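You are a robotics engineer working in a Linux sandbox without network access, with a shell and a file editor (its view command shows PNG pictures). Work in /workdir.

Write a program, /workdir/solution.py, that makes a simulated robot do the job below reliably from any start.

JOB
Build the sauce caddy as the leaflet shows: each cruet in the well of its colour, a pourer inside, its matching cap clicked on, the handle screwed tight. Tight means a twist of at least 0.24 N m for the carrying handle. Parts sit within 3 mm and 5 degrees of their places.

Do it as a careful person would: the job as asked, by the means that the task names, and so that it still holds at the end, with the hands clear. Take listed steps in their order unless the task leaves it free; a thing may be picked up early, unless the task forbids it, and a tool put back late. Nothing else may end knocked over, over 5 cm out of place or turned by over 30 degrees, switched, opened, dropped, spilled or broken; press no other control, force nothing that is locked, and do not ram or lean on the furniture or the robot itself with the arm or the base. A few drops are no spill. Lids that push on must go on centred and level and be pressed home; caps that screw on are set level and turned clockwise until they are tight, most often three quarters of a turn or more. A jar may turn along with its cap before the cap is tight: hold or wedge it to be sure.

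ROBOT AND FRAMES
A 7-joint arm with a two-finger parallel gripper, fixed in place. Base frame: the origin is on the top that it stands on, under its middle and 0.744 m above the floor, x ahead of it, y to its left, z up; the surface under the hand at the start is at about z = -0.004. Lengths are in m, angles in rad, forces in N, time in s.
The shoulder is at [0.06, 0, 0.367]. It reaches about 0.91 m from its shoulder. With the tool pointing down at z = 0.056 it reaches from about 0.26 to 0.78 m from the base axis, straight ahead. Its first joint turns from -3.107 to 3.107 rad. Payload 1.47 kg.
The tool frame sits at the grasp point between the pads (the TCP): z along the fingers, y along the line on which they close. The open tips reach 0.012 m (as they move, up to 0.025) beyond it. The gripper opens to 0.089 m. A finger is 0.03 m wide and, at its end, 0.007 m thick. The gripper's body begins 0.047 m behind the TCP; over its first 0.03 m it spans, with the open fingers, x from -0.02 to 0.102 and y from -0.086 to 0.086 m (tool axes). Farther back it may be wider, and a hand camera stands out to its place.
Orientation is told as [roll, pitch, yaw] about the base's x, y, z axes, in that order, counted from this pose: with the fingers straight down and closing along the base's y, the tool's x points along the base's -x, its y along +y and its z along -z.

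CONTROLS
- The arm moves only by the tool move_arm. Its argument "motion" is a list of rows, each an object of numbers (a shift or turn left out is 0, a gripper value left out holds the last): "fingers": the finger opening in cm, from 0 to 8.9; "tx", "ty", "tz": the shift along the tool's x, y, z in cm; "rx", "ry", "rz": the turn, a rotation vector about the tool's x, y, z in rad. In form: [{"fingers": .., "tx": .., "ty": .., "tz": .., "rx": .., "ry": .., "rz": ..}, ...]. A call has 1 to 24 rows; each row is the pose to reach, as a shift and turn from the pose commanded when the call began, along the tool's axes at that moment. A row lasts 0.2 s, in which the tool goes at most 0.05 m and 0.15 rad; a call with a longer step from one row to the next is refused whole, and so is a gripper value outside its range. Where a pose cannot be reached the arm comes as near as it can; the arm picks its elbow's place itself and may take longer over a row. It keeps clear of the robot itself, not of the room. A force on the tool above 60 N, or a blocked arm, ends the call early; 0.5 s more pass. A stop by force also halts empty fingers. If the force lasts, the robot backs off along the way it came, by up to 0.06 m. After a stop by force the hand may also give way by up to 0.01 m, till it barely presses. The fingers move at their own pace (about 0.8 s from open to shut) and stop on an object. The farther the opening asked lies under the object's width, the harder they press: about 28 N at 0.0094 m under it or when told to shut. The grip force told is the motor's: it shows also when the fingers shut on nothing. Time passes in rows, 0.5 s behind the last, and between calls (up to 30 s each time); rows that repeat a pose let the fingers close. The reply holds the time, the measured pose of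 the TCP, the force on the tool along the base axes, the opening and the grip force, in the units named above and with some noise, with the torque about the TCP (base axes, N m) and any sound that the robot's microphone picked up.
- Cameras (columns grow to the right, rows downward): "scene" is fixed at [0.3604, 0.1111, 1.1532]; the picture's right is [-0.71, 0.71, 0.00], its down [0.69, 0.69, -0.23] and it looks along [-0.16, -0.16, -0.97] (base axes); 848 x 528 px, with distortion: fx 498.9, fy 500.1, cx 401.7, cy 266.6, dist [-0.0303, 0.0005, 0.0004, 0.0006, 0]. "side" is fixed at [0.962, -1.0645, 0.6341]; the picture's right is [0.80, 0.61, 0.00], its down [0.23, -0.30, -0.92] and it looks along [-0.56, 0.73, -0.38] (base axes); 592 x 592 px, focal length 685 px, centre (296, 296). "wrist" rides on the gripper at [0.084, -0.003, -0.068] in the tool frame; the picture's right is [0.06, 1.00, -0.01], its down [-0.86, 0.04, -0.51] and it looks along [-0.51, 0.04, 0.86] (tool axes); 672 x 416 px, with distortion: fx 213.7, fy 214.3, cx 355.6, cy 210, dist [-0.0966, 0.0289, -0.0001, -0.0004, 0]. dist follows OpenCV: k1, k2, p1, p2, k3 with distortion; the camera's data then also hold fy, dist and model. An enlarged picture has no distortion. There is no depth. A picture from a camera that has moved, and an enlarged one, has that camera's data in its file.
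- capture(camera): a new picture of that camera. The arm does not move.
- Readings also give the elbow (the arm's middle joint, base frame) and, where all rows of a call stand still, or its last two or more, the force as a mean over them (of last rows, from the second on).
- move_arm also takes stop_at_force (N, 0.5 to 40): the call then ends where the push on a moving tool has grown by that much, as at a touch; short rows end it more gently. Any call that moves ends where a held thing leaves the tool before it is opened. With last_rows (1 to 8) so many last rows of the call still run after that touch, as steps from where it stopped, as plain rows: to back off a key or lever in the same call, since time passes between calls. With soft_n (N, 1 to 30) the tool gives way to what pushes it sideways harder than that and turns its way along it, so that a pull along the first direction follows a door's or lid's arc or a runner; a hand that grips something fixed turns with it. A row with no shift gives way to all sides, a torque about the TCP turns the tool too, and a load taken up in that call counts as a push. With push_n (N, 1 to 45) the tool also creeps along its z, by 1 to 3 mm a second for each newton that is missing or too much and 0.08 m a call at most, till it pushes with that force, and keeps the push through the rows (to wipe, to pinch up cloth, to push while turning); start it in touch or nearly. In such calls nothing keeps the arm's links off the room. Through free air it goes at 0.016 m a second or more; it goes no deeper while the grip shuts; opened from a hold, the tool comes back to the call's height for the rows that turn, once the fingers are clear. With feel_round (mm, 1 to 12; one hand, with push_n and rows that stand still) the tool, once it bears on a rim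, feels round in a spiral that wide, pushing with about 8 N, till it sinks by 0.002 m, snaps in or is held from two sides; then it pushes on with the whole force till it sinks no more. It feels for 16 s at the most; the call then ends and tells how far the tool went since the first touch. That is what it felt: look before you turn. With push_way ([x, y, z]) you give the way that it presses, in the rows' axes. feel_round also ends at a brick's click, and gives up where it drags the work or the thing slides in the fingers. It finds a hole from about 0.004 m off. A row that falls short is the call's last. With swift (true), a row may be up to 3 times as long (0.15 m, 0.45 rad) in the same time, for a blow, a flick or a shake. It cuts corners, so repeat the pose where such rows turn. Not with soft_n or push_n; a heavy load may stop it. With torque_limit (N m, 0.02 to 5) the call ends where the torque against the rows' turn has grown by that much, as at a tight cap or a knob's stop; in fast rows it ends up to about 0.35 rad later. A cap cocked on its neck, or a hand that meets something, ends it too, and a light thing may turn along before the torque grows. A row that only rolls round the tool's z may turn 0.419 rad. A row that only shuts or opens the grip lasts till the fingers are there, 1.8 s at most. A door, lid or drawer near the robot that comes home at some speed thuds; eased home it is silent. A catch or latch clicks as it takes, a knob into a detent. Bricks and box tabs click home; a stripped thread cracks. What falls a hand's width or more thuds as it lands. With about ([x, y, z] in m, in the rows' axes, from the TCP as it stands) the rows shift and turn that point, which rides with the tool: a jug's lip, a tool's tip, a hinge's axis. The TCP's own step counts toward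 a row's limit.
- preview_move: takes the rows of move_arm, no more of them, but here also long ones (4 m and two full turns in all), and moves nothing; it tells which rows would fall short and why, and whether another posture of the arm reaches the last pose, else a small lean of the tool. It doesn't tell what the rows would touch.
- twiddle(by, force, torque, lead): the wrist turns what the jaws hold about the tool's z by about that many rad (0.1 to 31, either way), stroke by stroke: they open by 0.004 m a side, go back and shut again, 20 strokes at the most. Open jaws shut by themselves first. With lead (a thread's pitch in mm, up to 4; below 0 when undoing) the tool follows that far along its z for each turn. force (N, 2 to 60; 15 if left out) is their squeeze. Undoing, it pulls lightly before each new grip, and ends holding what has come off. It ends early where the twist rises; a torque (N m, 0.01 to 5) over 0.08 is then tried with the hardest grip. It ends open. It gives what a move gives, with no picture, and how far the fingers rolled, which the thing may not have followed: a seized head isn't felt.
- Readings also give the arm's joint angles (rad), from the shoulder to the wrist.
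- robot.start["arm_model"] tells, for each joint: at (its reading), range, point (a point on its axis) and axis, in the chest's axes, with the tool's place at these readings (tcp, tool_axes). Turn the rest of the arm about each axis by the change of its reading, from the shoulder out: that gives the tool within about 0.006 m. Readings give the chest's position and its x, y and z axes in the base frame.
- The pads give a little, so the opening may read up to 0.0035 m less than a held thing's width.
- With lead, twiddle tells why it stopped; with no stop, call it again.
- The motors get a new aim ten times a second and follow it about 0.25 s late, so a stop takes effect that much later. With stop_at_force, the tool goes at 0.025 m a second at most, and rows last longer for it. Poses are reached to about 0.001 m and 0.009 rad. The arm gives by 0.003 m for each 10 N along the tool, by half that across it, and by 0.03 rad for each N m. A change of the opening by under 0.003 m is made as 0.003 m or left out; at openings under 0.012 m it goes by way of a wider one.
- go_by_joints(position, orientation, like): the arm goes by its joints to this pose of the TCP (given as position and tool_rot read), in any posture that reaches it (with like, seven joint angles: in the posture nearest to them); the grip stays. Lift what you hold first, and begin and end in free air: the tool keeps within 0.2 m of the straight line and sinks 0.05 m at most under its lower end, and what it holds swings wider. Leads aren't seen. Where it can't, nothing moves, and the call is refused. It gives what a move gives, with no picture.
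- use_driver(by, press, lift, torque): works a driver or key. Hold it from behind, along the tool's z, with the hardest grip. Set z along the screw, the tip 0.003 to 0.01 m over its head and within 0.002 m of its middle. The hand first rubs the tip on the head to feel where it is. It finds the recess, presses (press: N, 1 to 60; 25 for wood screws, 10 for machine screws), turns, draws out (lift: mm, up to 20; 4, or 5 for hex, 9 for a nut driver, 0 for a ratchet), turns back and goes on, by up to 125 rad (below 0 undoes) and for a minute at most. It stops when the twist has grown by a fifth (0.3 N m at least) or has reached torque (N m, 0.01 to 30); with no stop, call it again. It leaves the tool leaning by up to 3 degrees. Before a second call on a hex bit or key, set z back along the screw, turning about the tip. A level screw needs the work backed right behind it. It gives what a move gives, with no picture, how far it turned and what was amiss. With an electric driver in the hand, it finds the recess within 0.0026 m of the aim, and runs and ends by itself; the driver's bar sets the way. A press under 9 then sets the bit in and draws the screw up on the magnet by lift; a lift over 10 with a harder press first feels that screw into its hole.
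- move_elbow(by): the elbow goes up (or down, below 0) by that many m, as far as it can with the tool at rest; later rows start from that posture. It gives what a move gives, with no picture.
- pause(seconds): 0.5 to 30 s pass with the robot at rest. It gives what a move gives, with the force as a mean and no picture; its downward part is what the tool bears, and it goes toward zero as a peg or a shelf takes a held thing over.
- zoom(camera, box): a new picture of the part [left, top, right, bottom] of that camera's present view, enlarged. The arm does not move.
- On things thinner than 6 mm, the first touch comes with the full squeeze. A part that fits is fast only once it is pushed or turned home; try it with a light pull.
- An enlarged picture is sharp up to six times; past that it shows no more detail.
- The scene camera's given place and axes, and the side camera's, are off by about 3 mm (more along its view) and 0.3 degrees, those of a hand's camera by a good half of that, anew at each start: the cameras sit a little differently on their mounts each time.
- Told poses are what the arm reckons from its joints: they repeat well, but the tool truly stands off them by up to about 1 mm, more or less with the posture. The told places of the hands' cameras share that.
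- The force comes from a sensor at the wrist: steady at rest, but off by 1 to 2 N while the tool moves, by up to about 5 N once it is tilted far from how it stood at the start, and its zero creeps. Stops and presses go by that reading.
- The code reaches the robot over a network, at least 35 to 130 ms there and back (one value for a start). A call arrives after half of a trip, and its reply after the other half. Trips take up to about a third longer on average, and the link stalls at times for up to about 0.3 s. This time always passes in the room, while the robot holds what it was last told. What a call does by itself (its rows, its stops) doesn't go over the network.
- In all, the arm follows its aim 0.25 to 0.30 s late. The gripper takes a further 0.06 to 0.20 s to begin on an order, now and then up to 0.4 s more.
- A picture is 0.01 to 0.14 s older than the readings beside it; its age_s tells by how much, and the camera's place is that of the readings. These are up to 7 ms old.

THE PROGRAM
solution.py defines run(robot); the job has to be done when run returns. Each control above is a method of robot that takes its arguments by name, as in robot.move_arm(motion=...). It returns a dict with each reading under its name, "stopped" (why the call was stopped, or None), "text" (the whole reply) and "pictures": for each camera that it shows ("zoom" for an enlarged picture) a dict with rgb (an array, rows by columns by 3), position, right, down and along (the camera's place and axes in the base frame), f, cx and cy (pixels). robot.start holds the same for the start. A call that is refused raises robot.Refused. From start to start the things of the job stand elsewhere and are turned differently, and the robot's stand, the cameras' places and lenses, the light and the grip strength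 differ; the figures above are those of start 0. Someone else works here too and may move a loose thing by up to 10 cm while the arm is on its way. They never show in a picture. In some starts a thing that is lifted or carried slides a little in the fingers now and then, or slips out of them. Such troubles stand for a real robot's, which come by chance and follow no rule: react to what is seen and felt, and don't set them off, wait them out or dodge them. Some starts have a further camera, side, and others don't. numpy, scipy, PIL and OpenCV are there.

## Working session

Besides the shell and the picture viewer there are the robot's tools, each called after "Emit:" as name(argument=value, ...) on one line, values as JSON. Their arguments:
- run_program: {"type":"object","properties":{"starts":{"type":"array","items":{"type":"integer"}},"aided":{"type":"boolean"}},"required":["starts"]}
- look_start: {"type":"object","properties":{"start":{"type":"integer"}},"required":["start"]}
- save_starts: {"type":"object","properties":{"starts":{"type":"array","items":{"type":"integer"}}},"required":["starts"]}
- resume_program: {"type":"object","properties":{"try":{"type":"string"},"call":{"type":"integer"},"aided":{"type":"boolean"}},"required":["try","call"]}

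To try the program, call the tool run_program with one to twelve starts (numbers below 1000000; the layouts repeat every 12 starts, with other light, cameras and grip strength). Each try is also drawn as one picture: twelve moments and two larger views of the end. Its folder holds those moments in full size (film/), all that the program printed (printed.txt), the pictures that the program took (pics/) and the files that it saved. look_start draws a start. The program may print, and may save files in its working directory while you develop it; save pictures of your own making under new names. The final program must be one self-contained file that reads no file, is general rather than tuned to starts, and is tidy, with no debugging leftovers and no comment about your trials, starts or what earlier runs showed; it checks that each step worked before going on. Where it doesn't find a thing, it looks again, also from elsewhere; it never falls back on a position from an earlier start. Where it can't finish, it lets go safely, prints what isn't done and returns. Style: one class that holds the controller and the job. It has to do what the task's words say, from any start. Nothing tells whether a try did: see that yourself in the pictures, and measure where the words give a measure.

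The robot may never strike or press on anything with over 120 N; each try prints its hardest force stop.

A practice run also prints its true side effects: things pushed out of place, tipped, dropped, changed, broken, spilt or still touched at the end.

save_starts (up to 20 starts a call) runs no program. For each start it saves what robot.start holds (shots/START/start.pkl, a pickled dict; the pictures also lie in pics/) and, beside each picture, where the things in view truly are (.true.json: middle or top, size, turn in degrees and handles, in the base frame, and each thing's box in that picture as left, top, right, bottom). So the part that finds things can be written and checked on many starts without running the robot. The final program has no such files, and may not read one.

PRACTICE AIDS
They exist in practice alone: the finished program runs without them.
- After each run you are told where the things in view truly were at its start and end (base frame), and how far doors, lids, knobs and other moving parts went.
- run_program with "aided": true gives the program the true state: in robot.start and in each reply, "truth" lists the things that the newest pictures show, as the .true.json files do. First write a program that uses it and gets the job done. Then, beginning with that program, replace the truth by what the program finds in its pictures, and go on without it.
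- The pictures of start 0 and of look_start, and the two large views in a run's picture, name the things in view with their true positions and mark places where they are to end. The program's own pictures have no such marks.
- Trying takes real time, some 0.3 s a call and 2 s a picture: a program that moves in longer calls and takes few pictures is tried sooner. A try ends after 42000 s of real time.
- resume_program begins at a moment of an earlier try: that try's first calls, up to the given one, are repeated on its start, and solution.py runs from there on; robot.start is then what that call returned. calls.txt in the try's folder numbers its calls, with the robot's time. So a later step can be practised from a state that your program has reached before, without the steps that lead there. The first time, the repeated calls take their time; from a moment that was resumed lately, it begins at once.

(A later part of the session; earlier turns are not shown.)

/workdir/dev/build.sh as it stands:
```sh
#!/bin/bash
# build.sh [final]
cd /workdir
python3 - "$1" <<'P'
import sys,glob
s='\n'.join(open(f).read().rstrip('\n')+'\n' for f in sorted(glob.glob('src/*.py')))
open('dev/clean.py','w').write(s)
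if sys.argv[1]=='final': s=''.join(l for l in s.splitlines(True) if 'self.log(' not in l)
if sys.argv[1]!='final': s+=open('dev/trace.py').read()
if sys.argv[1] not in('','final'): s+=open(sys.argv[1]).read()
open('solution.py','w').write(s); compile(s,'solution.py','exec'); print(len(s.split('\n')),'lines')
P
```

```bash
cd /workdir && cat src/50_job.py
```

```text
    # ------------------------------------------------------------------ keeping track of parts

    @staticmethod
    def by_ends(grip):
        return abs(grip[1, 2]) > 0.5

    def width(self, kind, grip=FINGERS_DOWN):
        """How far apart a part holds the fingers."""
        return self.length(kind) if self.by_ends(grip) else HANDLING[kind].width * self.scale * 1e-3

    def opening(self, kind, grip):
        return min(self.width(kind, grip) + 0.018, WIDEST)

    def look_at(self, part):
        return self.look(self.middle(part), 0.22 if part is self.base else HANDLING[part.kind].span)

    def note_pose(self, part, pose):
        """Takes over a measured pose; what sits on the base goes with it."""
        part.pose, part.lost = pose, False
        for rider in self.parts:
            if rider.seat is not None:
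                rider.pose = self.base.pose @ rider.seat

    def spun(self, part, most):
        """A part's pose and, where it would look different, its poses turned by up to most about the vertical."""
        if len(SHAPES[part.kind]) == 1 and abs(part.pose[2, 2]) > 0.9:
            return [part.pose]
        middle = self.middle(part)
        return [self.frame(middle, turn * UP) @ self.frame(-middle) @ part.pose
                for turn in np.linspace(-most, most, 2 * round(most / 0.05) + 1)]

    def confirm(self, part, search=0.012):
        """Measures a part where it should be; if it isn't there, it counts as lost."""
        view = self.look_at(part)
        if part is self.base:
            part.pose[2, 3] = self.table
        for most in (0.05, 0.45):
            seen = self.best_fit(view, part, self.spun(part, most), search, others=self.others(part),
                                 rise=0.001, tilt=0.02 * (abs(part.pose[2, 2]) < 0.999))
            if seen.score > PLAIN[part.kind] + 0.1:
                break
        if seen.score < PLAIN[part.kind] - (0.1 if part is self.base else 0.02):
            part.lost = True
            raise InterruptedError(f"the {part.kind} is not where it was")
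        self.note_pose(part, seen.pose)

    @staticmethod
    def posed(part, pose):
        return SimpleNamespace(**{**vars(part), "pose": pose})

    def others(self, part):
        """The parts in known places, apart from one and what rides on it."""
        return [other for other in self.parts
                if other is not part and not other.lost and (part is not self.base or other.seat is None)]

    def may_be(self, part, seen):
        """Whether a sighting can be the part: of its colour, and not where another one of its size is."""
        if part.kind == "guard" or part.kind == "handle" and abs(seen.pose[2, 2]) < 0.9:
            return np.linalg.norm((self.middle(seen) - self.base.pose[:3, 3])[:2]) > 0.09
        loose = [other for other in self.others(part) if other.seat is None and other is not self.held]
        if any(self.overlap(seen, other) for other in loose if other.kind != "guard"):
            return False
        return part.paint is None or seen.paint is None or part is min(
            [part] + [other for other in loose if other.kind == part.kind],
            key=lambda other: np.linalg.norm(other.paint - seen.paint))

    def visit(self, viewpoint, opening=None):
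        """Goes to a pose that can be done without, and tells whether the hand got there."""
        try:
            self.travel(viewpoint, opening)
        except InterruptedError as upset:
            self.recover(upset)
            return False
        return True

    def inspect(self, part, place):
        """Looks at a place closely from several sides, and tells whether the part is there, in whatever pose."""
        place, views, others = np.r_[place[:2], self.table + self.length(part.kind) / 2], [], self.others(part)
        for twists in np.array_split(TWISTS * (-1 if self.stance(self.tool)[3] > 0 else 1), 4):
            poses = [self.backed(self.tool_pose(place, twist, lean), back) for twist in twists[2:-2]
                     for lean in (0, -0.3, 0.3) for back in (0.1, 0.14, 0.2)]
            cost = self.awkwardness(poses, self.gap, part, self.raised) + [10 * pose[2, 3] for pose in poses]
            best = self.best_pose(poses, np.where(cost < 15, cost, np.inf), self.raised, 0.0)
            if best is not None and self.visit(poses[best]):
                views.append(self.look(place, HANDLING[part.kind].span + 0.03))
        seen = self.sightings(views, part.kind, place, 0.035, 2, others)
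        for view, tilt in itertools.product(views, [np.radians(tilt) for tilt, _ in RESTS[part.kind] if tilt % 180]):
            starts = [self.resting(part.kind, place, yaw, tilt) for yaw in np.arange(0, 2 * np.pi, 0.2)]
            seen.append(self.appraise(views, self.best_fit(view, part, starts, 0.012, others=others), others))
        for other in sorted(seen, key=lambda other: -other.score)[:5]:
            if abs(other.pose[2, 2]) < 0.1:
                about = self.frame(self.middle(other), np.pi * UP) @ self.frame(-self.middle(other))
                seen.append(self.appraise(views, self.posed(other, about @ other.pose), others))
        seen = [other for other in seen if other.score > PLAIN[part.kind] + 0.03 and self.may_be(part, other)]
        if seen:
            chance = 0.55 * max(other.weights.mean() for other in seen)
            best = max(seen, key=lambda other: (other.weights - chance).sum())
            self.note_pose(part, best.pose)
            part.paint = best.paint if part.paint is None else part.paint
        return bool(seen)

    def promising_spots(self, hints, near=None):
        """The places of the sightings that are worth a close look, those in the work area first."""
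        spots = np.reshape([self.middle(hint) for hint in hints], (-1, 3))
        merits = np.array([np.average([hint.score, 0.35], weights=[len(hint.weights), 40]) - PLAIN[hint.kind]
                           for hint in hints]) - (np.linalg.norm(spots[:, :2] - SHOULDER, axis=1) < 0.12)
        if near is not None:
            merits -= 0.15 * np.linalg.norm(spots - near, axis=1)
        beyond = np.maximum(self.beyond_work_area(spots), 0)
        return [spots[k] for k in np.argsort(beyond - merits) if merits[k] - 0.5 * beyond[k] > -0.17]

    def review(self, views, around):
        """Counts those loose parts round a place as lost that the views should show and don't."""
        for part in self.others(self.base):
            if part is not self.held and np.linalg.norm(self.middle(part) - around) < 0.25:
                fits = [self.fit(view, part, 0.01, others=self.others(part)) for view in views]
                part.lost = max((fit.score for fit in fits if fit.shown > 0.6), default=1) < PLAIN[part.kind] - 0.1

    def search(self, part, nearby=True):
        """Looks for a lost part, first round its last place and then all over the table."""
        around, places = np.r_[self.middle(part)[:2], self.table + 0.02], self.roomy_places
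        bearings, radii = self.bearing(places.T), np.linalg.norm(places - SHOULDER, axis=1)
        outposts = places[[(bearings + radii).argmax(), (radii - bearings).argmax(), radii.argmax()]]
        stations = [(self.roomy_place(around), 0.2), (self.roomy_place(around), 0.45)] * nearby + [
            (place, 0.9) for place in sorted(outposts, key=lambda place: np.linalg.norm(place - self.tool[:2, 3]))]
        inspected = []
        for place, radius in stations:
            views = []
            for twist in np.array([2.4, 0.8, -0.8, -2.4]) * (1 if self.stance(self.tool)[3] > 0 else -1):
                self.visit(self.tool_pose([*place, min(0.2 + radius / 5, 0.33)], twist), None if self.held else WIDEST)
                views += [self.look(around, 0.3)] if radius < 0.3 else self.look_wide()
            self.map_bare_table(views)
            self.review(views if radius < 0.3 else [], around)
            hints = self.sightings(views, part.kind, around, radius, 6, self.others(part))
            hints, tries = [hint for hint in hints if self.may_be(part, hint)], len(inspected) + 3
            views.clear()
            if part is self.base and hints and hints[0].score > PLAIN["base"]:
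                misfits = [np.linalg.norm(np.roll(hints[0].paint, -k, axis=0) - part.paint) for k in range(5)]
                self.note_pose(part, hints[0].pose @ self.frame(turn=np.argmin(misfits) * FIFTH * UP))
                return
            for spot in [] if part is self.base else self.promising_spots(hints, around if nearby else None):
                if len(inspected) < tries and all(np.linalg.norm((spot - other)[:2]) > 0.025 for other in inspected):
                    inspected.append(spot)
                    if self.inspect(part, spot):
                        return
        raise RuntimeError(f"the {part.kind} was not found")

    # ------------------------------------------------------------------ picking up

    def grips(self, part):
        """Tool poses in which the fingers can close on a part, grouped by how it then sits in the hand."""
        spec, unit, axis = HANDLING[part.kind], self.scale * 1e-3, part.pose[:3, 2]
        point, middle = self.apply(part.pose, spec.grip * unit * UP), self.middle(part)
        lowest = self.surface(part)[:, 2].min() + 0.0025
        along = self.bearing(point) - np.arctan2(axis[1], axis[0])
        if part.kind == "guard" and axis[2] < 0.998:
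            hub = self.apply(part.pose, (spec.tips * unit + self.tip_reach(self.width("guard"))) * UP)
            return [[self.tool_pose(hub, along + turn, -np.cos(turn) * np.arccos(axis[2]))] for turn in (0, np.pi)]
        if axis[2] > 0.9:
            lowest = part.pose[2, 3] + spec.tips * unit
            leans = (0,) if part.kind == "guard" else (0, 0.2, -0.2, 0.4, -0.4, 0.6)
            ways = [(point, TWISTS, lean, 0.009 * np.clip(2 * lean, -1, 1)) for lean in leans]
        elif axis[2] < -0.9:
            ways = [(middle, TWISTS, 0.95, 0.007), (middle, TWISTS, -0.45, -0.002)]
        else:
            across = self.bearing(middle) - np.arctan2(axis[1], axis[0]) + np.array([-0.5, 0.5]) * np.pi
            ways = [(point, [along + turn], lean, aside) for turn, aside in ((0, 0.004), (np.pi, -0.004))
                    for lean in (-0.45, -0.35, -0.2, -0.1, 0, 0.2, 0.45, 0.8)]
            if self.length(part.kind) < WIDEST - 0.005:
                ways += [(middle, across, lean, aside) for lean in (-0.4, 0, 0.3, 0.6) for aside in (0, 0.008, -0.008)]
        groups = []
        for spot, twists, lean, aside in ways:
            poses = [self.tool_pose(spot, twist, lean) for twist in twists]
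            depth = min(0.014, (spot[2] - lowest - 0.015 * abs(np.sin(lean)) + aside * np.sin(lean)) / np.cos(lean))
            reach = self.tip_reach(self.width(part.kind, np.linalg.inv(poses[0]) @ part.pose))
            if depth > 0.002:
                groups.append([pose @ self.frame((aside, 0, depth - reach)) for pose in poses])
        return groups

    def onward_cost(self, part, grip, seat):
        """What it takes to get a part from a grip to its seat, if need be by way of the table."""
        return min(self.seatings(part, grip, seat)[1].min(), DETOUR + 8 * self.setting_lean(part, grip)[1]
                   + 2 * abs(self.upright_lean(grip)))

    def pickings(self, part, resting, seat):
        """The tool poses that grip a part in a resting pose, and what each costs until it is in its seat."""
        groups, costs = self.grips(self.posed(part, resting)), []
        for poses in groups:
            grip = np.linalg.inv(poses[0]) @ resting
            costs.append(self.awkwardness(poses, self.opening(part.kind, grip), part, self.backed))
            if np.isfinite(costs[-1].min()):
                costs[-1] += self.onward_cost(part, grip, seat)
        return sum(groups, []), np.concatenate(costs)

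    def pick(self, part, seat):
        """Takes a part up in a grip that suits its seat, looking at it twice on the way."""
        poses, cost = self.pickings(part, part.pose, seat)
        best = self.best_pose(poses, cost, self.backed, 0.1)
        if best is None:
            raise RuntimeError(f"the {part.kind} is out of reach")
        grip = np.linalg.inv(poses[best]) @ part.pose
        opening = self.opening(part.kind, grip)
        clear = self.tip_reach(opening) - self.surface(self.posed(part, grip))[:, 2].min()
        self.travel(self.backed(poses[best], 0.1), opening)
        self.confirm(part)
        self.go(self.backed(part.pose @ np.linalg.inv(grip), clear + 0.015), 0.02, opening, stop_at_force=6)
        self.confirm(part, 0.004)
        self.go(part.pose @ np.linalg.inv(grip), 0.01, stop_at_force=6)
        self.grasp(part, self.width(part.kind, grip))
        self.held, self.grip = part, np.linalg.inv(self.tool) @ part.pose
        self.grip[1, 3] = grip[1, 3]
        self.go(self.raised(self.tool, 0.02), 0.01)
        self.go(self.backed(self.tool, 0.04), 0.02)
        self.check_grip(self.look_at(part))

    def grasp(self, part, width):
        self.set_fingers(width - 0.01)
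        if abs(self.gap + 0.001 - width) > 0.005:
            self.set_fingers(max(self.gap, width) + 0.015)
            raise InterruptedError(f"the fingers missed the {part.kind}")

    def check_grip(self, view):
        """Measures how the part sits between the fingers, where it may have slid, swung or spun."""
        part, fits = self.held, []
        pad = self.apply(part.pose, HANDLING[part.kind].grip * self.scale * 1e-3 * UP)
        upsets = np.array([self.frame(pad - slide * UP, swing * self.tool[:3, 1]) @ self.frame(-pad)
                           for swing in np.arange(-0.3, 0.31, 0.03) for slide in np.arange(-0.002, 0.016, 0.0007)])
        for start in self.spun(part, 0.3 * (part.kind == "guard")):
            fits += [self.fit(view, self.posed(part, start), 0.002, rise=0.002, tilt=0.03, trials=trials, level=0.0005)
                     for trials in (start[None], upsets @ start)]
        seen = max(fits, key=lambda fit: fit.score)
        if seen.score > PLAIN[part.kind]:
            part.pose, self.grip = seen.pose, np.linalg.inv(self.tool) @ seen.pose

    def let_go(self, spare):
        self.held = None
        self.ease_off()
        self.set_fingers(self.gap + spare)

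    # ------------------------------------------------------------------ putting down

    def upright_lean(self, grip):
        """The tool's lean at which a part in this grip is upright."""
        return np.pi if self.by_ends(grip) else np.arctan2(grip[0, 2], -grip[2, 2])

    def holding_at(self, grip, foot, twist, lean=None):
        """The tool pose that has a gripped part's foot at a point; without a lean the part is upright."""
        pose = self.tool_pose(foot, twist, self.upright_lean(grip) if lean is None else lean)
        return self.frame(foot - (pose @ grip)[:3, 3]) @ pose

    def setting_lean(self, part, grip):
        """The lean at which to set a part on the table, and the tilt at which it will rest: 0 if it can stand."""
        if self.by_ends(grip):
            return 0.0, np.pi / 2
        slack = 0.0 if part.kind in ("handle", "guard") else 0.28
        upright, tilt = self.upright_lean(grip), 0.0
        if not -0.45 - slack < upright < 1.25 + slack / 2:
            tilt = np.radians(min((tilt for tilt, _ in RESTS[part.kind] if tilt), default=0))
        level = upright - np.sign(upright) * tilt
        if level + slack < -0.45:
            return -0.35, abs(upright + 0.35)
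        return np.clip(np.clip(level, -0.35, 0.8), level - slack, level + slack), tilt

    def set_down(self, seat=None):
        """Sets the held part on a free piece of the table, from where it can be taken in a grip that suits a seat."""
        part = self.held
        lean, tilt = self.setting_lean(part, self.grip)
        spots = np.column_stack([self.roomy_places, np.full(len(self.roomy_places), self.table)])
        room = np.linalg.norm(self.obstacles(part)[:, :2] - spots[:, None, :2], axis=2).min(1)
        room *= self.seen_free(spots[:, None] + (CORNERS - 0.5) * [0.03, 0.03, 0]).mean(1)
        roomiest, twists = np.argsort(-room)[:6 if tilt else 12], TWISTS[::6 if tilt else 2]
        options = list(itertools.product(spots[roomiest], twists))
        needed = np.linalg.norm(self.surface(part) - self.middle(part), axis=1).max() + 0.008

        def touching(spot, twist):
            pose = self.holding_at(self.grip, spot, twist, lean)
            points = self.surface(self.posed(part, pose @ self.grip))
            fingers = self.apply(pose, self.corners(self.finger_boxes(self.gap)))
            return self.frame(spot - [*points[:, :2].mean(0), min(*points[:, 2], *fingers[:, 2] - 0.002)]) @ pose

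        def settled(pose):
            return self.resting(part.kind, self.middle(self.posed(part, pose)), np.arctan2(*pose[1::-1, 2]), tilt)

        poses = [touching(*option) for option in options]
        cost = self.awkwardness(poses, self.gap + 0.025, part, self.raised)
        cost += np.repeat(1000 * np.maximum(needed - room[roomiest], 0), len(twists))
        if tilt and seat is not None:
            cost += [min(50, self.pickings(part, settled(pose @ self.grip), seat)[1].min()) for pose in poses]
        best = self.best_pose(poses, cost, self.raised, 0.06)
        if best is None:
            raise RuntimeError(f"there is no room to set the {part.kind} down")
        self.travel(self.raised(poses[best], 0.06))
        self.check_grip(self.look_at(part))
        self.go(self.raised(touching(*options[best]), 0.015), 0.02, stop_at_force=6)
        self.move(self.raised(self.tool, -0.022), 0.002, stop_at_force=4)
        self.let_go(0.025)
        part.pose, part.lost = settled(part.pose), True
        self.go(self.raised(self.tool, 0.06), 0.02)

    def seat_of(self, kind, colour):
        """Where a part belongs, in the frame of the caddy's base."""
        return self.frame(np.array([*self.wells.get(colour, (0, 0)), HANDLING[kind].seat]) * self.scale * 1e-3)

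    def guard_skew(self, pose):
        turn = self.base.pose[:3, :3].T @ pose[:3, :3]
        return self.wrap(np.arctan2(turn[1, 0], turn[0, 0]), FIFTH)

    def seatings(self, part, grip, seat):
        """The tool poses that have a gripped part in its seat, and what speaks against each."""
        foot, twists = (self.base.pose @ seat)[:3, 3], TWISTS
        if part.kind == "guard":
            twists = self.guard_skew(self.holding_at(grip, foot, 0) @ grip) + FIFTH * np.arange(-2, 3)
        poses = [self.holding_at(grip, foot, twist) for twist in twists]
        if not -0.55 < self.upright_lean(grip) < (1.3 if part.kind == "handle" else 0.75):
            return poses, np.full(len(poses), np.inf)
        return poses, self.awkwardness(poses, self.width(part.kind) + HANDLING[part.kind].spare, part, self.raised)

    def aim(self, seat):
        """Measures the caddy and the grip from just over a seat, and gives the tool pose that seats the part."""
        part = self.held
        self.confirm(self.base)
        foot = (self.base.pose @ seat)[:3, 3]
        twist = self.stance(self.frame(foot - self.tool[:3, 3]) @ self.tool)[3]
        below = [other for other in self.parts if other.kind in ("cruet", "pourer") and other.seat is not None
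                 and np.linalg.norm((other.seat - seat)[:2, 3]) < 0.005]
        view = self.look((self.middle(part) + foot) / 2, 0.1) if below else self.look_at(part)
        self.check_grip(view)
        if below:
            seen = self.fit(view, max(below, key=lambda other: other.seat[2, 3]), 0.002, others=self.parts)
            if seen.score > PLAIN[seen.kind]:
                foot[:2] = seen.pose[:2, 3]
        if part.kind == "guard":
            twist += self.guard_skew(self.holding_at(self.grip, foot, twist) @ self.grip)
        return self.holding_at(self.grip, foot, twist)

    def insert(self, seat, may_detour):
        """Lowers the held part into its seat and tells whether it did; from a poor grip it only sets it down."""
        part, unit = self.held, self.scale * 1e-3
        spec = HANDLING[part.kind]
        hover = max(spec.entry + 25, 120 - spec.seat) * unit
        poses, cost = self.seatings(part, self.grip, seat)
        cost += [0.05 * abs(self.stance(pose) - self.stance(self.tool))[3] for pose in poses]
        cost[cost > (DETOUR + 2 if may_detour else GRAZING)] = np.inf
        best = self.best_pose(poses, cost, self.raised, hover)
        if best is None:
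            self.set_down(seat)
            self.inspect(part, self.middle(part))
            return False
        self.travel(self.raised(poses[best], hover))
        pose = self.aim(seat)
        self.go(self.raised(pose, hover - 0.008), 0.01)
        self.go(self.raised(pose, (spec.entry + 4) * unit), 0.02, stop_at_force=6)
        for force in (5, 8):
            self.move(self.raised(pose, -0.008), 0.003, stop_at_force=force)
            self.log("SHORT", part.kind, (self.tool - pose)[:3, 3] * 1e3)
            if self.tool[2, 3] - pose[2, 3] < -0.0065:
                raise InterruptedError(f"the {part.kind} met no seat")
            if self.tool[2, 3] - pose[2, 3] < min(spec.guided, 9) * unit:
                return True
        if self.tool[2, 3] - pose[2, 3] > spec.guided * unit:
            self.follow([self.tool] * 3, push_n=10, feel_round=4, push_way=(-self.tool[2, :3]).tolist())
            self.log("FELT", part.kind, (self.tool - pose)[:3, 3] * 1e3)
        if self.tool[2, 3] - pose[2, 3] > spec.guided * unit and not self.snapped:
            raise InterruptedError(f"the {part.kind} did not go in")
        return True

    def sight_in_seat(self, part, seat):
        """The best fit of a part in or a little over its seat."""
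        self.confirm(self.base)
        seated, others = self.posed(part, self.base.pose @ seat), self.others(part)
        lifts = np.array([self.frame(by * UP) for by in np.arange(-0.002, 0.016, 0.0007)])
        view = self.look_at(seated)
        return max((self.fit(view, self.posed(part, start), 0.0015, rise=0.002, tilt=0.02, level=0.001,
                             others=others, trials=trials)
                    for start in self.spun(seated, 0.04) for trials in (start[None], None, lifts @ start)),
                   key=lambda fit: fit.score)

    def check_seated(self, part, seat):
        """Makes sure by eye that a part sits in its seat; the handle stands proud of it until it is screwed down."""
        seen, pose = self.sight_in_seat(part, seat), self.base.pose @ seat
        self.log("SEATED", part.kind, seen.score, (seen.pose - pose)[:3, 3] * 1e3, np.arccos(seen.pose[2, 2]))
        proud = 0.011 if part.kind == "handle" and part.seat is None else 0.004
        part.pose, part.lost = seen.pose, seen.score < PLAIN[part.kind] - 0.1
        if part.lost:
            raise InterruptedError(f"the {part.kind} is not in its seat")
        if seen.pose[2, 3] - pose[2, 3] > proud or seen.pose[2, 2] < np.cos(0.12):
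            raise InterruptedError(f"the {part.kind} sits proud or askew")
        if part.kind == "cap" and not self.snapped:
            raise InterruptedError("the cap did not click")
        part.pose, part.seat = pose, seat

    # ------------------------------------------------------------------ fastening

    def screw_tight(self, handle):
        """Turns the handle down its post, stroke by stroke, until it is tight."""
        width, pushes = self.width("handle"), itertools.cycle((9, 9, 16, 3))
        height = (HANDLING["handle"].tips + 4) * self.scale * 1e-3 + self.tip_reach(width)
        self.travel(self.tool_pose(handle.pose[:3, 3] + (height + 0.05) * UP, WOUND_BACK), width + 0.02)
        for _ in range(20):
            self.confirm(self.base)
            pose = self.tool_pose(handle.pose[:3, 3] + height * UP, self.stance(self.tool)[3])
            self.go(self.raised(pose, 0.035), 0.02, stop_at_force=8)
            self.go(pose, 0.02, stop_at_force=8)
            self.grasp(handle, width)
            tight = not self.roll(STROKE, 0.066, push_n=3, torque_limit=0.1) and self.tighten(next(pushes))
            self.let_go(0.02)
            self.go(self.raised(self.tool, 0.05), 0.02)
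            if tight:
                self.check_seated(handle, handle.seat)
                return
            self.roll(FACET * round((WOUND_BACK - self.joints[6]) / FACET))
            self.keep_posture()
        raise RuntimeError("the handle did not get tight")

    def tighten(self, push):
        """Pins the caddy to the table by its handle, turns on slowly and tells whether the twist came up."""
        twists, lowest = [0.0, 0.0], self.tool[2, 3] - 0.008
        while len(twists) < 42 and self.joints[6] < 3.0 and self.tool[2, 3] > lowest:
            self.press(push)
            self.roll(0.025)
            twists.append(self.reply["moment"][2])
            if np.median(twists[-3:]) > 1.5 * TIGHT:
                return True
            if len(twists) > 16 and max(twists[-14:]) < 0.5 * TIGHT:
                break
        return sum(twist > 1.2 * TIGHT for twist in twists) >= 4

    def click_on(self, top):
        """Presses on a cap's top with the shut fingertips."""
        twist, lean = self.stance(self.tool)[3:]
        aside = np.clip(0.1 * lean, -0.012, 0.012)
        pose = self.tool_pose(top, twist, lean) @ self.frame((aside, 0, -self.tip_reach(0)))
        self.go(self.raised(self.tool, 0.04), 0.02)
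        self.set_fingers(0.0)
        self.go(self.raised(pose, 0.012), 0.02)
        self.move(self.raised(pose, -0.008), 0.003, stop_at_force=4)
        self.press(50)
        self.ease_off()

    # ------------------------------------------------------------------ the job

    def install(self, kind, colour):
        """Does one step of the leaflet; after an upset it backs off, looks for what is lost and tries again."""
        seat = self.seat_of(kind, colour)
        part = min((part for part in self.parts if part.kind == kind and part.seat is None
                    and part.colour in (None, colour)),
                   key=lambda part: np.linalg.norm((part.pose - self.base.pose)[:2, 3]))
        self.tried, self.snapped = [], False
        for attempt in range(16):
            try:
                fell_on_seat = part.lost and np.linalg.norm((part.pose - self.base.pose @ seat)[:2, 3]) < 0.02
                if fell_on_seat and not self.base.lost and self.sight_in_seat(part, seat).score > PLAIN[kind]:
                    self.check_seated(part, seat)
                while lost := [other for other in (self.base, part, *self.parts) if other.lost]:
                    self.search(lost[0])
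                if part.seat is None and not self.put_in(part, seat, attempt % 4 < 3):
                    continue
                if kind == "handle":
                    self.screw_tight(part)
                return
            except InterruptedError as upset:
                self.recover(upset)
        raise RuntimeError(f"the {kind} could not be put in")

    def put_in(self, part, seat, may_detour):
        """Brings a part to its seat and tells whether it got there, rather than only to a better spot."""
        if not self.held:
            self.pick(part, seat)
        if not self.insert(seat, may_detour):
            return False
        put = part.pose
        if part.kind == "cap":
            self.press(46)
        self.let_go(HANDLING[part.kind].spare)
        part.pose = put
        if part.kind == "cap" and not self.snapped:
            self.click_on(self.apply(put, self.length("cap") * UP))
        if self.stance(self.tool)[4] > 0.8:
            self.go(self.backed(self.tool, 0.04), 0.02)
        self.go(self.raised(self.tool, max(0.06, self.table + 0.16 - self.tool[2, 3])), 0.02)
        self.check_seated(part, seat)
        return True

    def recover(self, upset):
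        print(f"Trying again: {upset}.")
        self.back_off()
        if self.knocks > 2:
            raise RuntimeError("the arm keeps meeting something") from upset

    def back_off(self):
        """Lifts the hand clear of the work."""
        try:
            self.move(self.raised(self.tool, np.clip(self.table + 0.24 - self.tool[2, 3], 0, 0.07)), 0.02)
        except InterruptedError as upset:
            print(f"While backing off, {upset}.")

    def give_up(self):
        """Leaves what the hand holds on the table, or else on whatever is under it."""
        try:
            if self.held:
                self.back_off()
                self.set_down()
        except self.troubles:
            if self.held:
                self.held = None
                self.move(self.raised(self.tool, self.table + 0.03 - self.tool[2, 3]), 0.01, stop_at_force=4)
                self.let_go(0.02)

    def build(self):
        to_do = list(STEPS)
        try:
            self.get_ready()
            self.measure_base()
            self.find_parts()
            while to_do:
                self.install(*to_do[0])
                to_do.pop(0)
            print("The caddy is built.")
        except self.troubles as trouble:
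            self.give_up()
            print(f"Stopped: {trouble}. Not done:", ", ".join(f"{colour or 'the'} {kind}" for kind, colour in to_do))
        self.back_off()


def run(robot):
    CaddyBuilder(robot).build()
```

```bash
cd /workdir && dev/build.sh && cat dev/trace.py | head -120
```

```text
1699 lines


# ---- dev tracing
import time as _time, pickle as _pickle, traceback as _tb
_LOG=open('log.txt','w'); _D=[0]; _N=[0,0]; _VIEWS=[]
def _f(x):
    if isinstance(x,SimpleNamespace):
        if hasattr(x,'kind'): return '%s/%s@%s'%(x.kind,getattr(x,'colour',''),np.round(x.pose[:3,3]*1e3,1).tolist())+('' if x.pose[2,2]>.999 else ' ax%s'%np.round(x.pose[:3,2],2).tolist())
        return 'view%s'%getattr(x,'n','')
    if isinstance(x,np.ndarray) and x.shape==(4,4): return 'P%s'%np.round(_B[0].stance(x),3).tolist()
    if isinstance(x,(np.ndarray,float,np.floating)): return str(np.round(x,4).tolist()) if np.size(x)<8 else 'arr'
    if isinstance(x,(list,tuple)): return '[%d]'%len(x) if len(x)>7 else '['+' '.join(map(_f,x))+']'
    if callable(x): return x.__name__
    return str(x).replace('\n',' | ')
def _log(*a): print('%6.1f #%d '%(_B[0].reply['time_s'],_N[0])+' '*_D[0]+' '.join(map(_f,a)),file=_LOG,flush=True)
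CaddyBuilder.log=lambda s,*a:_log(*a)
_B=[None]
def _wrap(name,enter):
    fn=getattr(CaddyBuilder,name,None)
    if fn is None: return
    def g(s,*a,**k):
        if enter: _log('>',name,*a)
        _D[0]+=1
        try: r=fn(s,*a,**k)
        finally: _D[0]-=1
        if r is not None or not enter: _log('<',name,r)
        return r
    setattr(CaddyBuilder,name,g)
for _n in 'install pick insert inspect search stand_up set_down find_base measure_base find_parts screw_tight tighten click_on back_off change_posture_ unwind take_out nudge give_up feel_in'.split(): _wrap(_n,True)
for _n in 'sort_out is_seated height_over_seat final_check'.split(): _wrap(_n,False)
_Q=[0]; _BEST=[]
def _quiet(name):
    fn=getattr(CaddyBuilder,name)
    def g(s,*a,**k):
        _Q[0]+=1
        try: r=fn(s,*a,**k)
        finally: _Q[0]-=1
        if name=='sightings': _log('sightings',a[1],' '.join('%.2f/%d%s%s'%(p.score,len(p.weights),np.round(s.middle(p)[:2]*1e3).astype(int).tolist(),'' if p.pose[2,2]>.9 else 't%dy%d'%(np.degrees(np.arccos(np.clip(p.pose[2,2],-1,1))),np.degrees(np.arctan2(p.pose[1,2],p.pose[0,2])))) for p in r[:8]))
        return r
    setattr(CaddyBuilder,name,g)
_quiet('sightings'); _quiet('find_base')
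_fit=CaddyBuilder.fit
def _fit2(s,view,part,*a,**k):
    r=_fit(s,view,part,*a,**k)
    _BEST.append((SimpleNamespace(n=view.n),_light(r,('match',)))); del _BEST[:-8]
    if not _Q[0]:
        _log('fit',view,part.kind,'held' if part is s.held else '','%.2f shown %.2f'%(r.score,r.shown),'d',np.round((r.pose-part.pose)[:3,3]*1e3,1),'rot',np.round(cv2.Rodrigues(r.pose[:3,:3]@part.pose[:3,:3].T)[0].ravel(),3))
        _VIEWS[view.n]['fits'].append((part.kind,part.pose.copy(),r.pose.copy(),r.score))
    return r
CaddyBuilder.fit=_fit2
_vo=CaddyBuilder.view_of
def _vo2(s,p):
    _B[0]=s; v=_vo(s,p); v.n=len(_VIEWS)
    _VIEWS.append(dict(p,rgb=cv2.imencode('.jpg',p['rgb'],[1,97,cv2.IMWRITE_JPEG_SAMPLING_FACTOR,cv2.IMWRITE_JPEG_SAMPLING_FACTOR_444])[1],tool=s.tool,gap=s.gap,call=_N[0],fits=[],fix=s.mount_fix,scale=s.scale,table=s.table,parts=[(q.kind,getattr(q,'colour',None),q.pose.copy(),q is s.held,getattr(q,'seat',None)) for q in s.parts]))
    return v
CaddyBuilder.view_of=_vo2
_KEYS={'stopped','text','time_s','position','tool_rot','contact_force','moment','grip_width','finger_force','joint angles','elbow','chest position','chest axes','pictures','truth','mean force',"joints allow a turn about the tool's z of"}
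class _Robot:
    def __init__(s,r): s.r=r; s.start=r.start; s.Refused=r.Refused; s.seen={}
    def __getattr__(s,name):
        def g(**k):
            _N[0]+=1
            r=getattr(s.r,name)(**k)
            opts={a:b for a,b in k.items() if a not in('motion','box','camera')}
            extra=[l for l in r['text'].split('\n') if l.split(':')[0] not in _KEYS]
            if name=='preview_move':
                if 'fall short: row' in r['text']: _log('preview',r['text'][r['text'].find('('):][:130])
            elif name!='zoom':
                b=_B[0]; T=b.frame(r['position'],Rotation.from_euler('xyz',r['tool_rot']).as_rotvec())@FINGERS_DOWN
                _log('.',name if name!='move_arm' else 'm%d'%len(k['motion']),opts if opts and name!='go_by_joints' else '',T,'g%.1f'%(r['grip_width']*1e3),'F',np.round(r['contact_force'],1),'Mz %.2f q '%r['moment'][2]+' '.join('%.1f'%q for q in r['joint angles'])+' ;','STOP' if r['stopped'] else '',re.sub('; the commanded pose now lies[^|]*| on the tool changed by as much as was asked','',' | '.join(extra))[:500])
            return r
        return g
_inst=CaddyBuilder.install; _SN={}
def _light(x,drop): return SimpleNamespace(**{k:v for k,v in vars(x).items() if k not in drop})
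def _inst2(s,*a):
    d={k:v for k,v in vars(s).items() if k not in('robot','troubles','base','overviews','reply')}
    d['parts']=[_light(p,('fits','match')) for p in s.parts]; d['first_view']=_light(s.first_view,('rgb','slopes','field'))
    _SN[_N[0]]=_pickle.dumps((a,d)); _SN['ov']=[_light(v,('rgb','slopes','field')) for v in s.overviews]
    return _inst(s,*a)
CaddyBuilder.install=_inst2
_print=print
def print(*a,**k):
    if 'file' not in k: _log('PRINT',*a)
    _print(*a,**k)
_bp=CaddyBuilder.best_pose
def _bp2(s,poses,cost,*a):
    r=_bp(s,poses,cost,*a); _log('POSE',None if r is None else poses[r],'cost',np.min(cost),None if r is None else cost[r]); return r
CaddyBuilder.best_pose=_bp2
_cf=CaddyBuilder.confirm
def _cf2(s,part,*a):
    old=part.pose.copy(); _Q[0]+=1; _BEST.clear()
    try: _cf(s,part,*a)
    finally:
        _Q[0]-=1
        if _BEST:
            v,r=max(_BEST,key=lambda e:e[1].score); _VIEWS[v.n]['fits'].append((part.kind,old,r.pose.copy(),r.score))
            _log('confirm',v,part.kind,'%.2f shown %.2f'%(r.score,r.shown),'d',np.round((r.pose-old)[:3,3]*1e3,1),'yaw %.3f'%cv2.Rodrigues(r.pose[:3,:3]@old[:3,:3].T)[0].ravel()[2])
CaddyBuilder.confirm=_cf2
_run=run
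def run(robot):
    t=_time.time(); c=_time.process_time()
    try: _run(_Robot(robot))
    except Exception: _log('CRASH',_tb.format_exc()); print(_tb.format_exc()[-120:])
    import resource; _log('END real %.0f cpu %.0f MB %d'%(_time.time()-t,_time.process_time()-c,resource.getrusage(0).ru_maxrss/1e3))
    _pickle.dump(_SN,open('states.pkl','wb'))
    _pickle.dump(_VIEWS,open('views.pkl','wb'))
```

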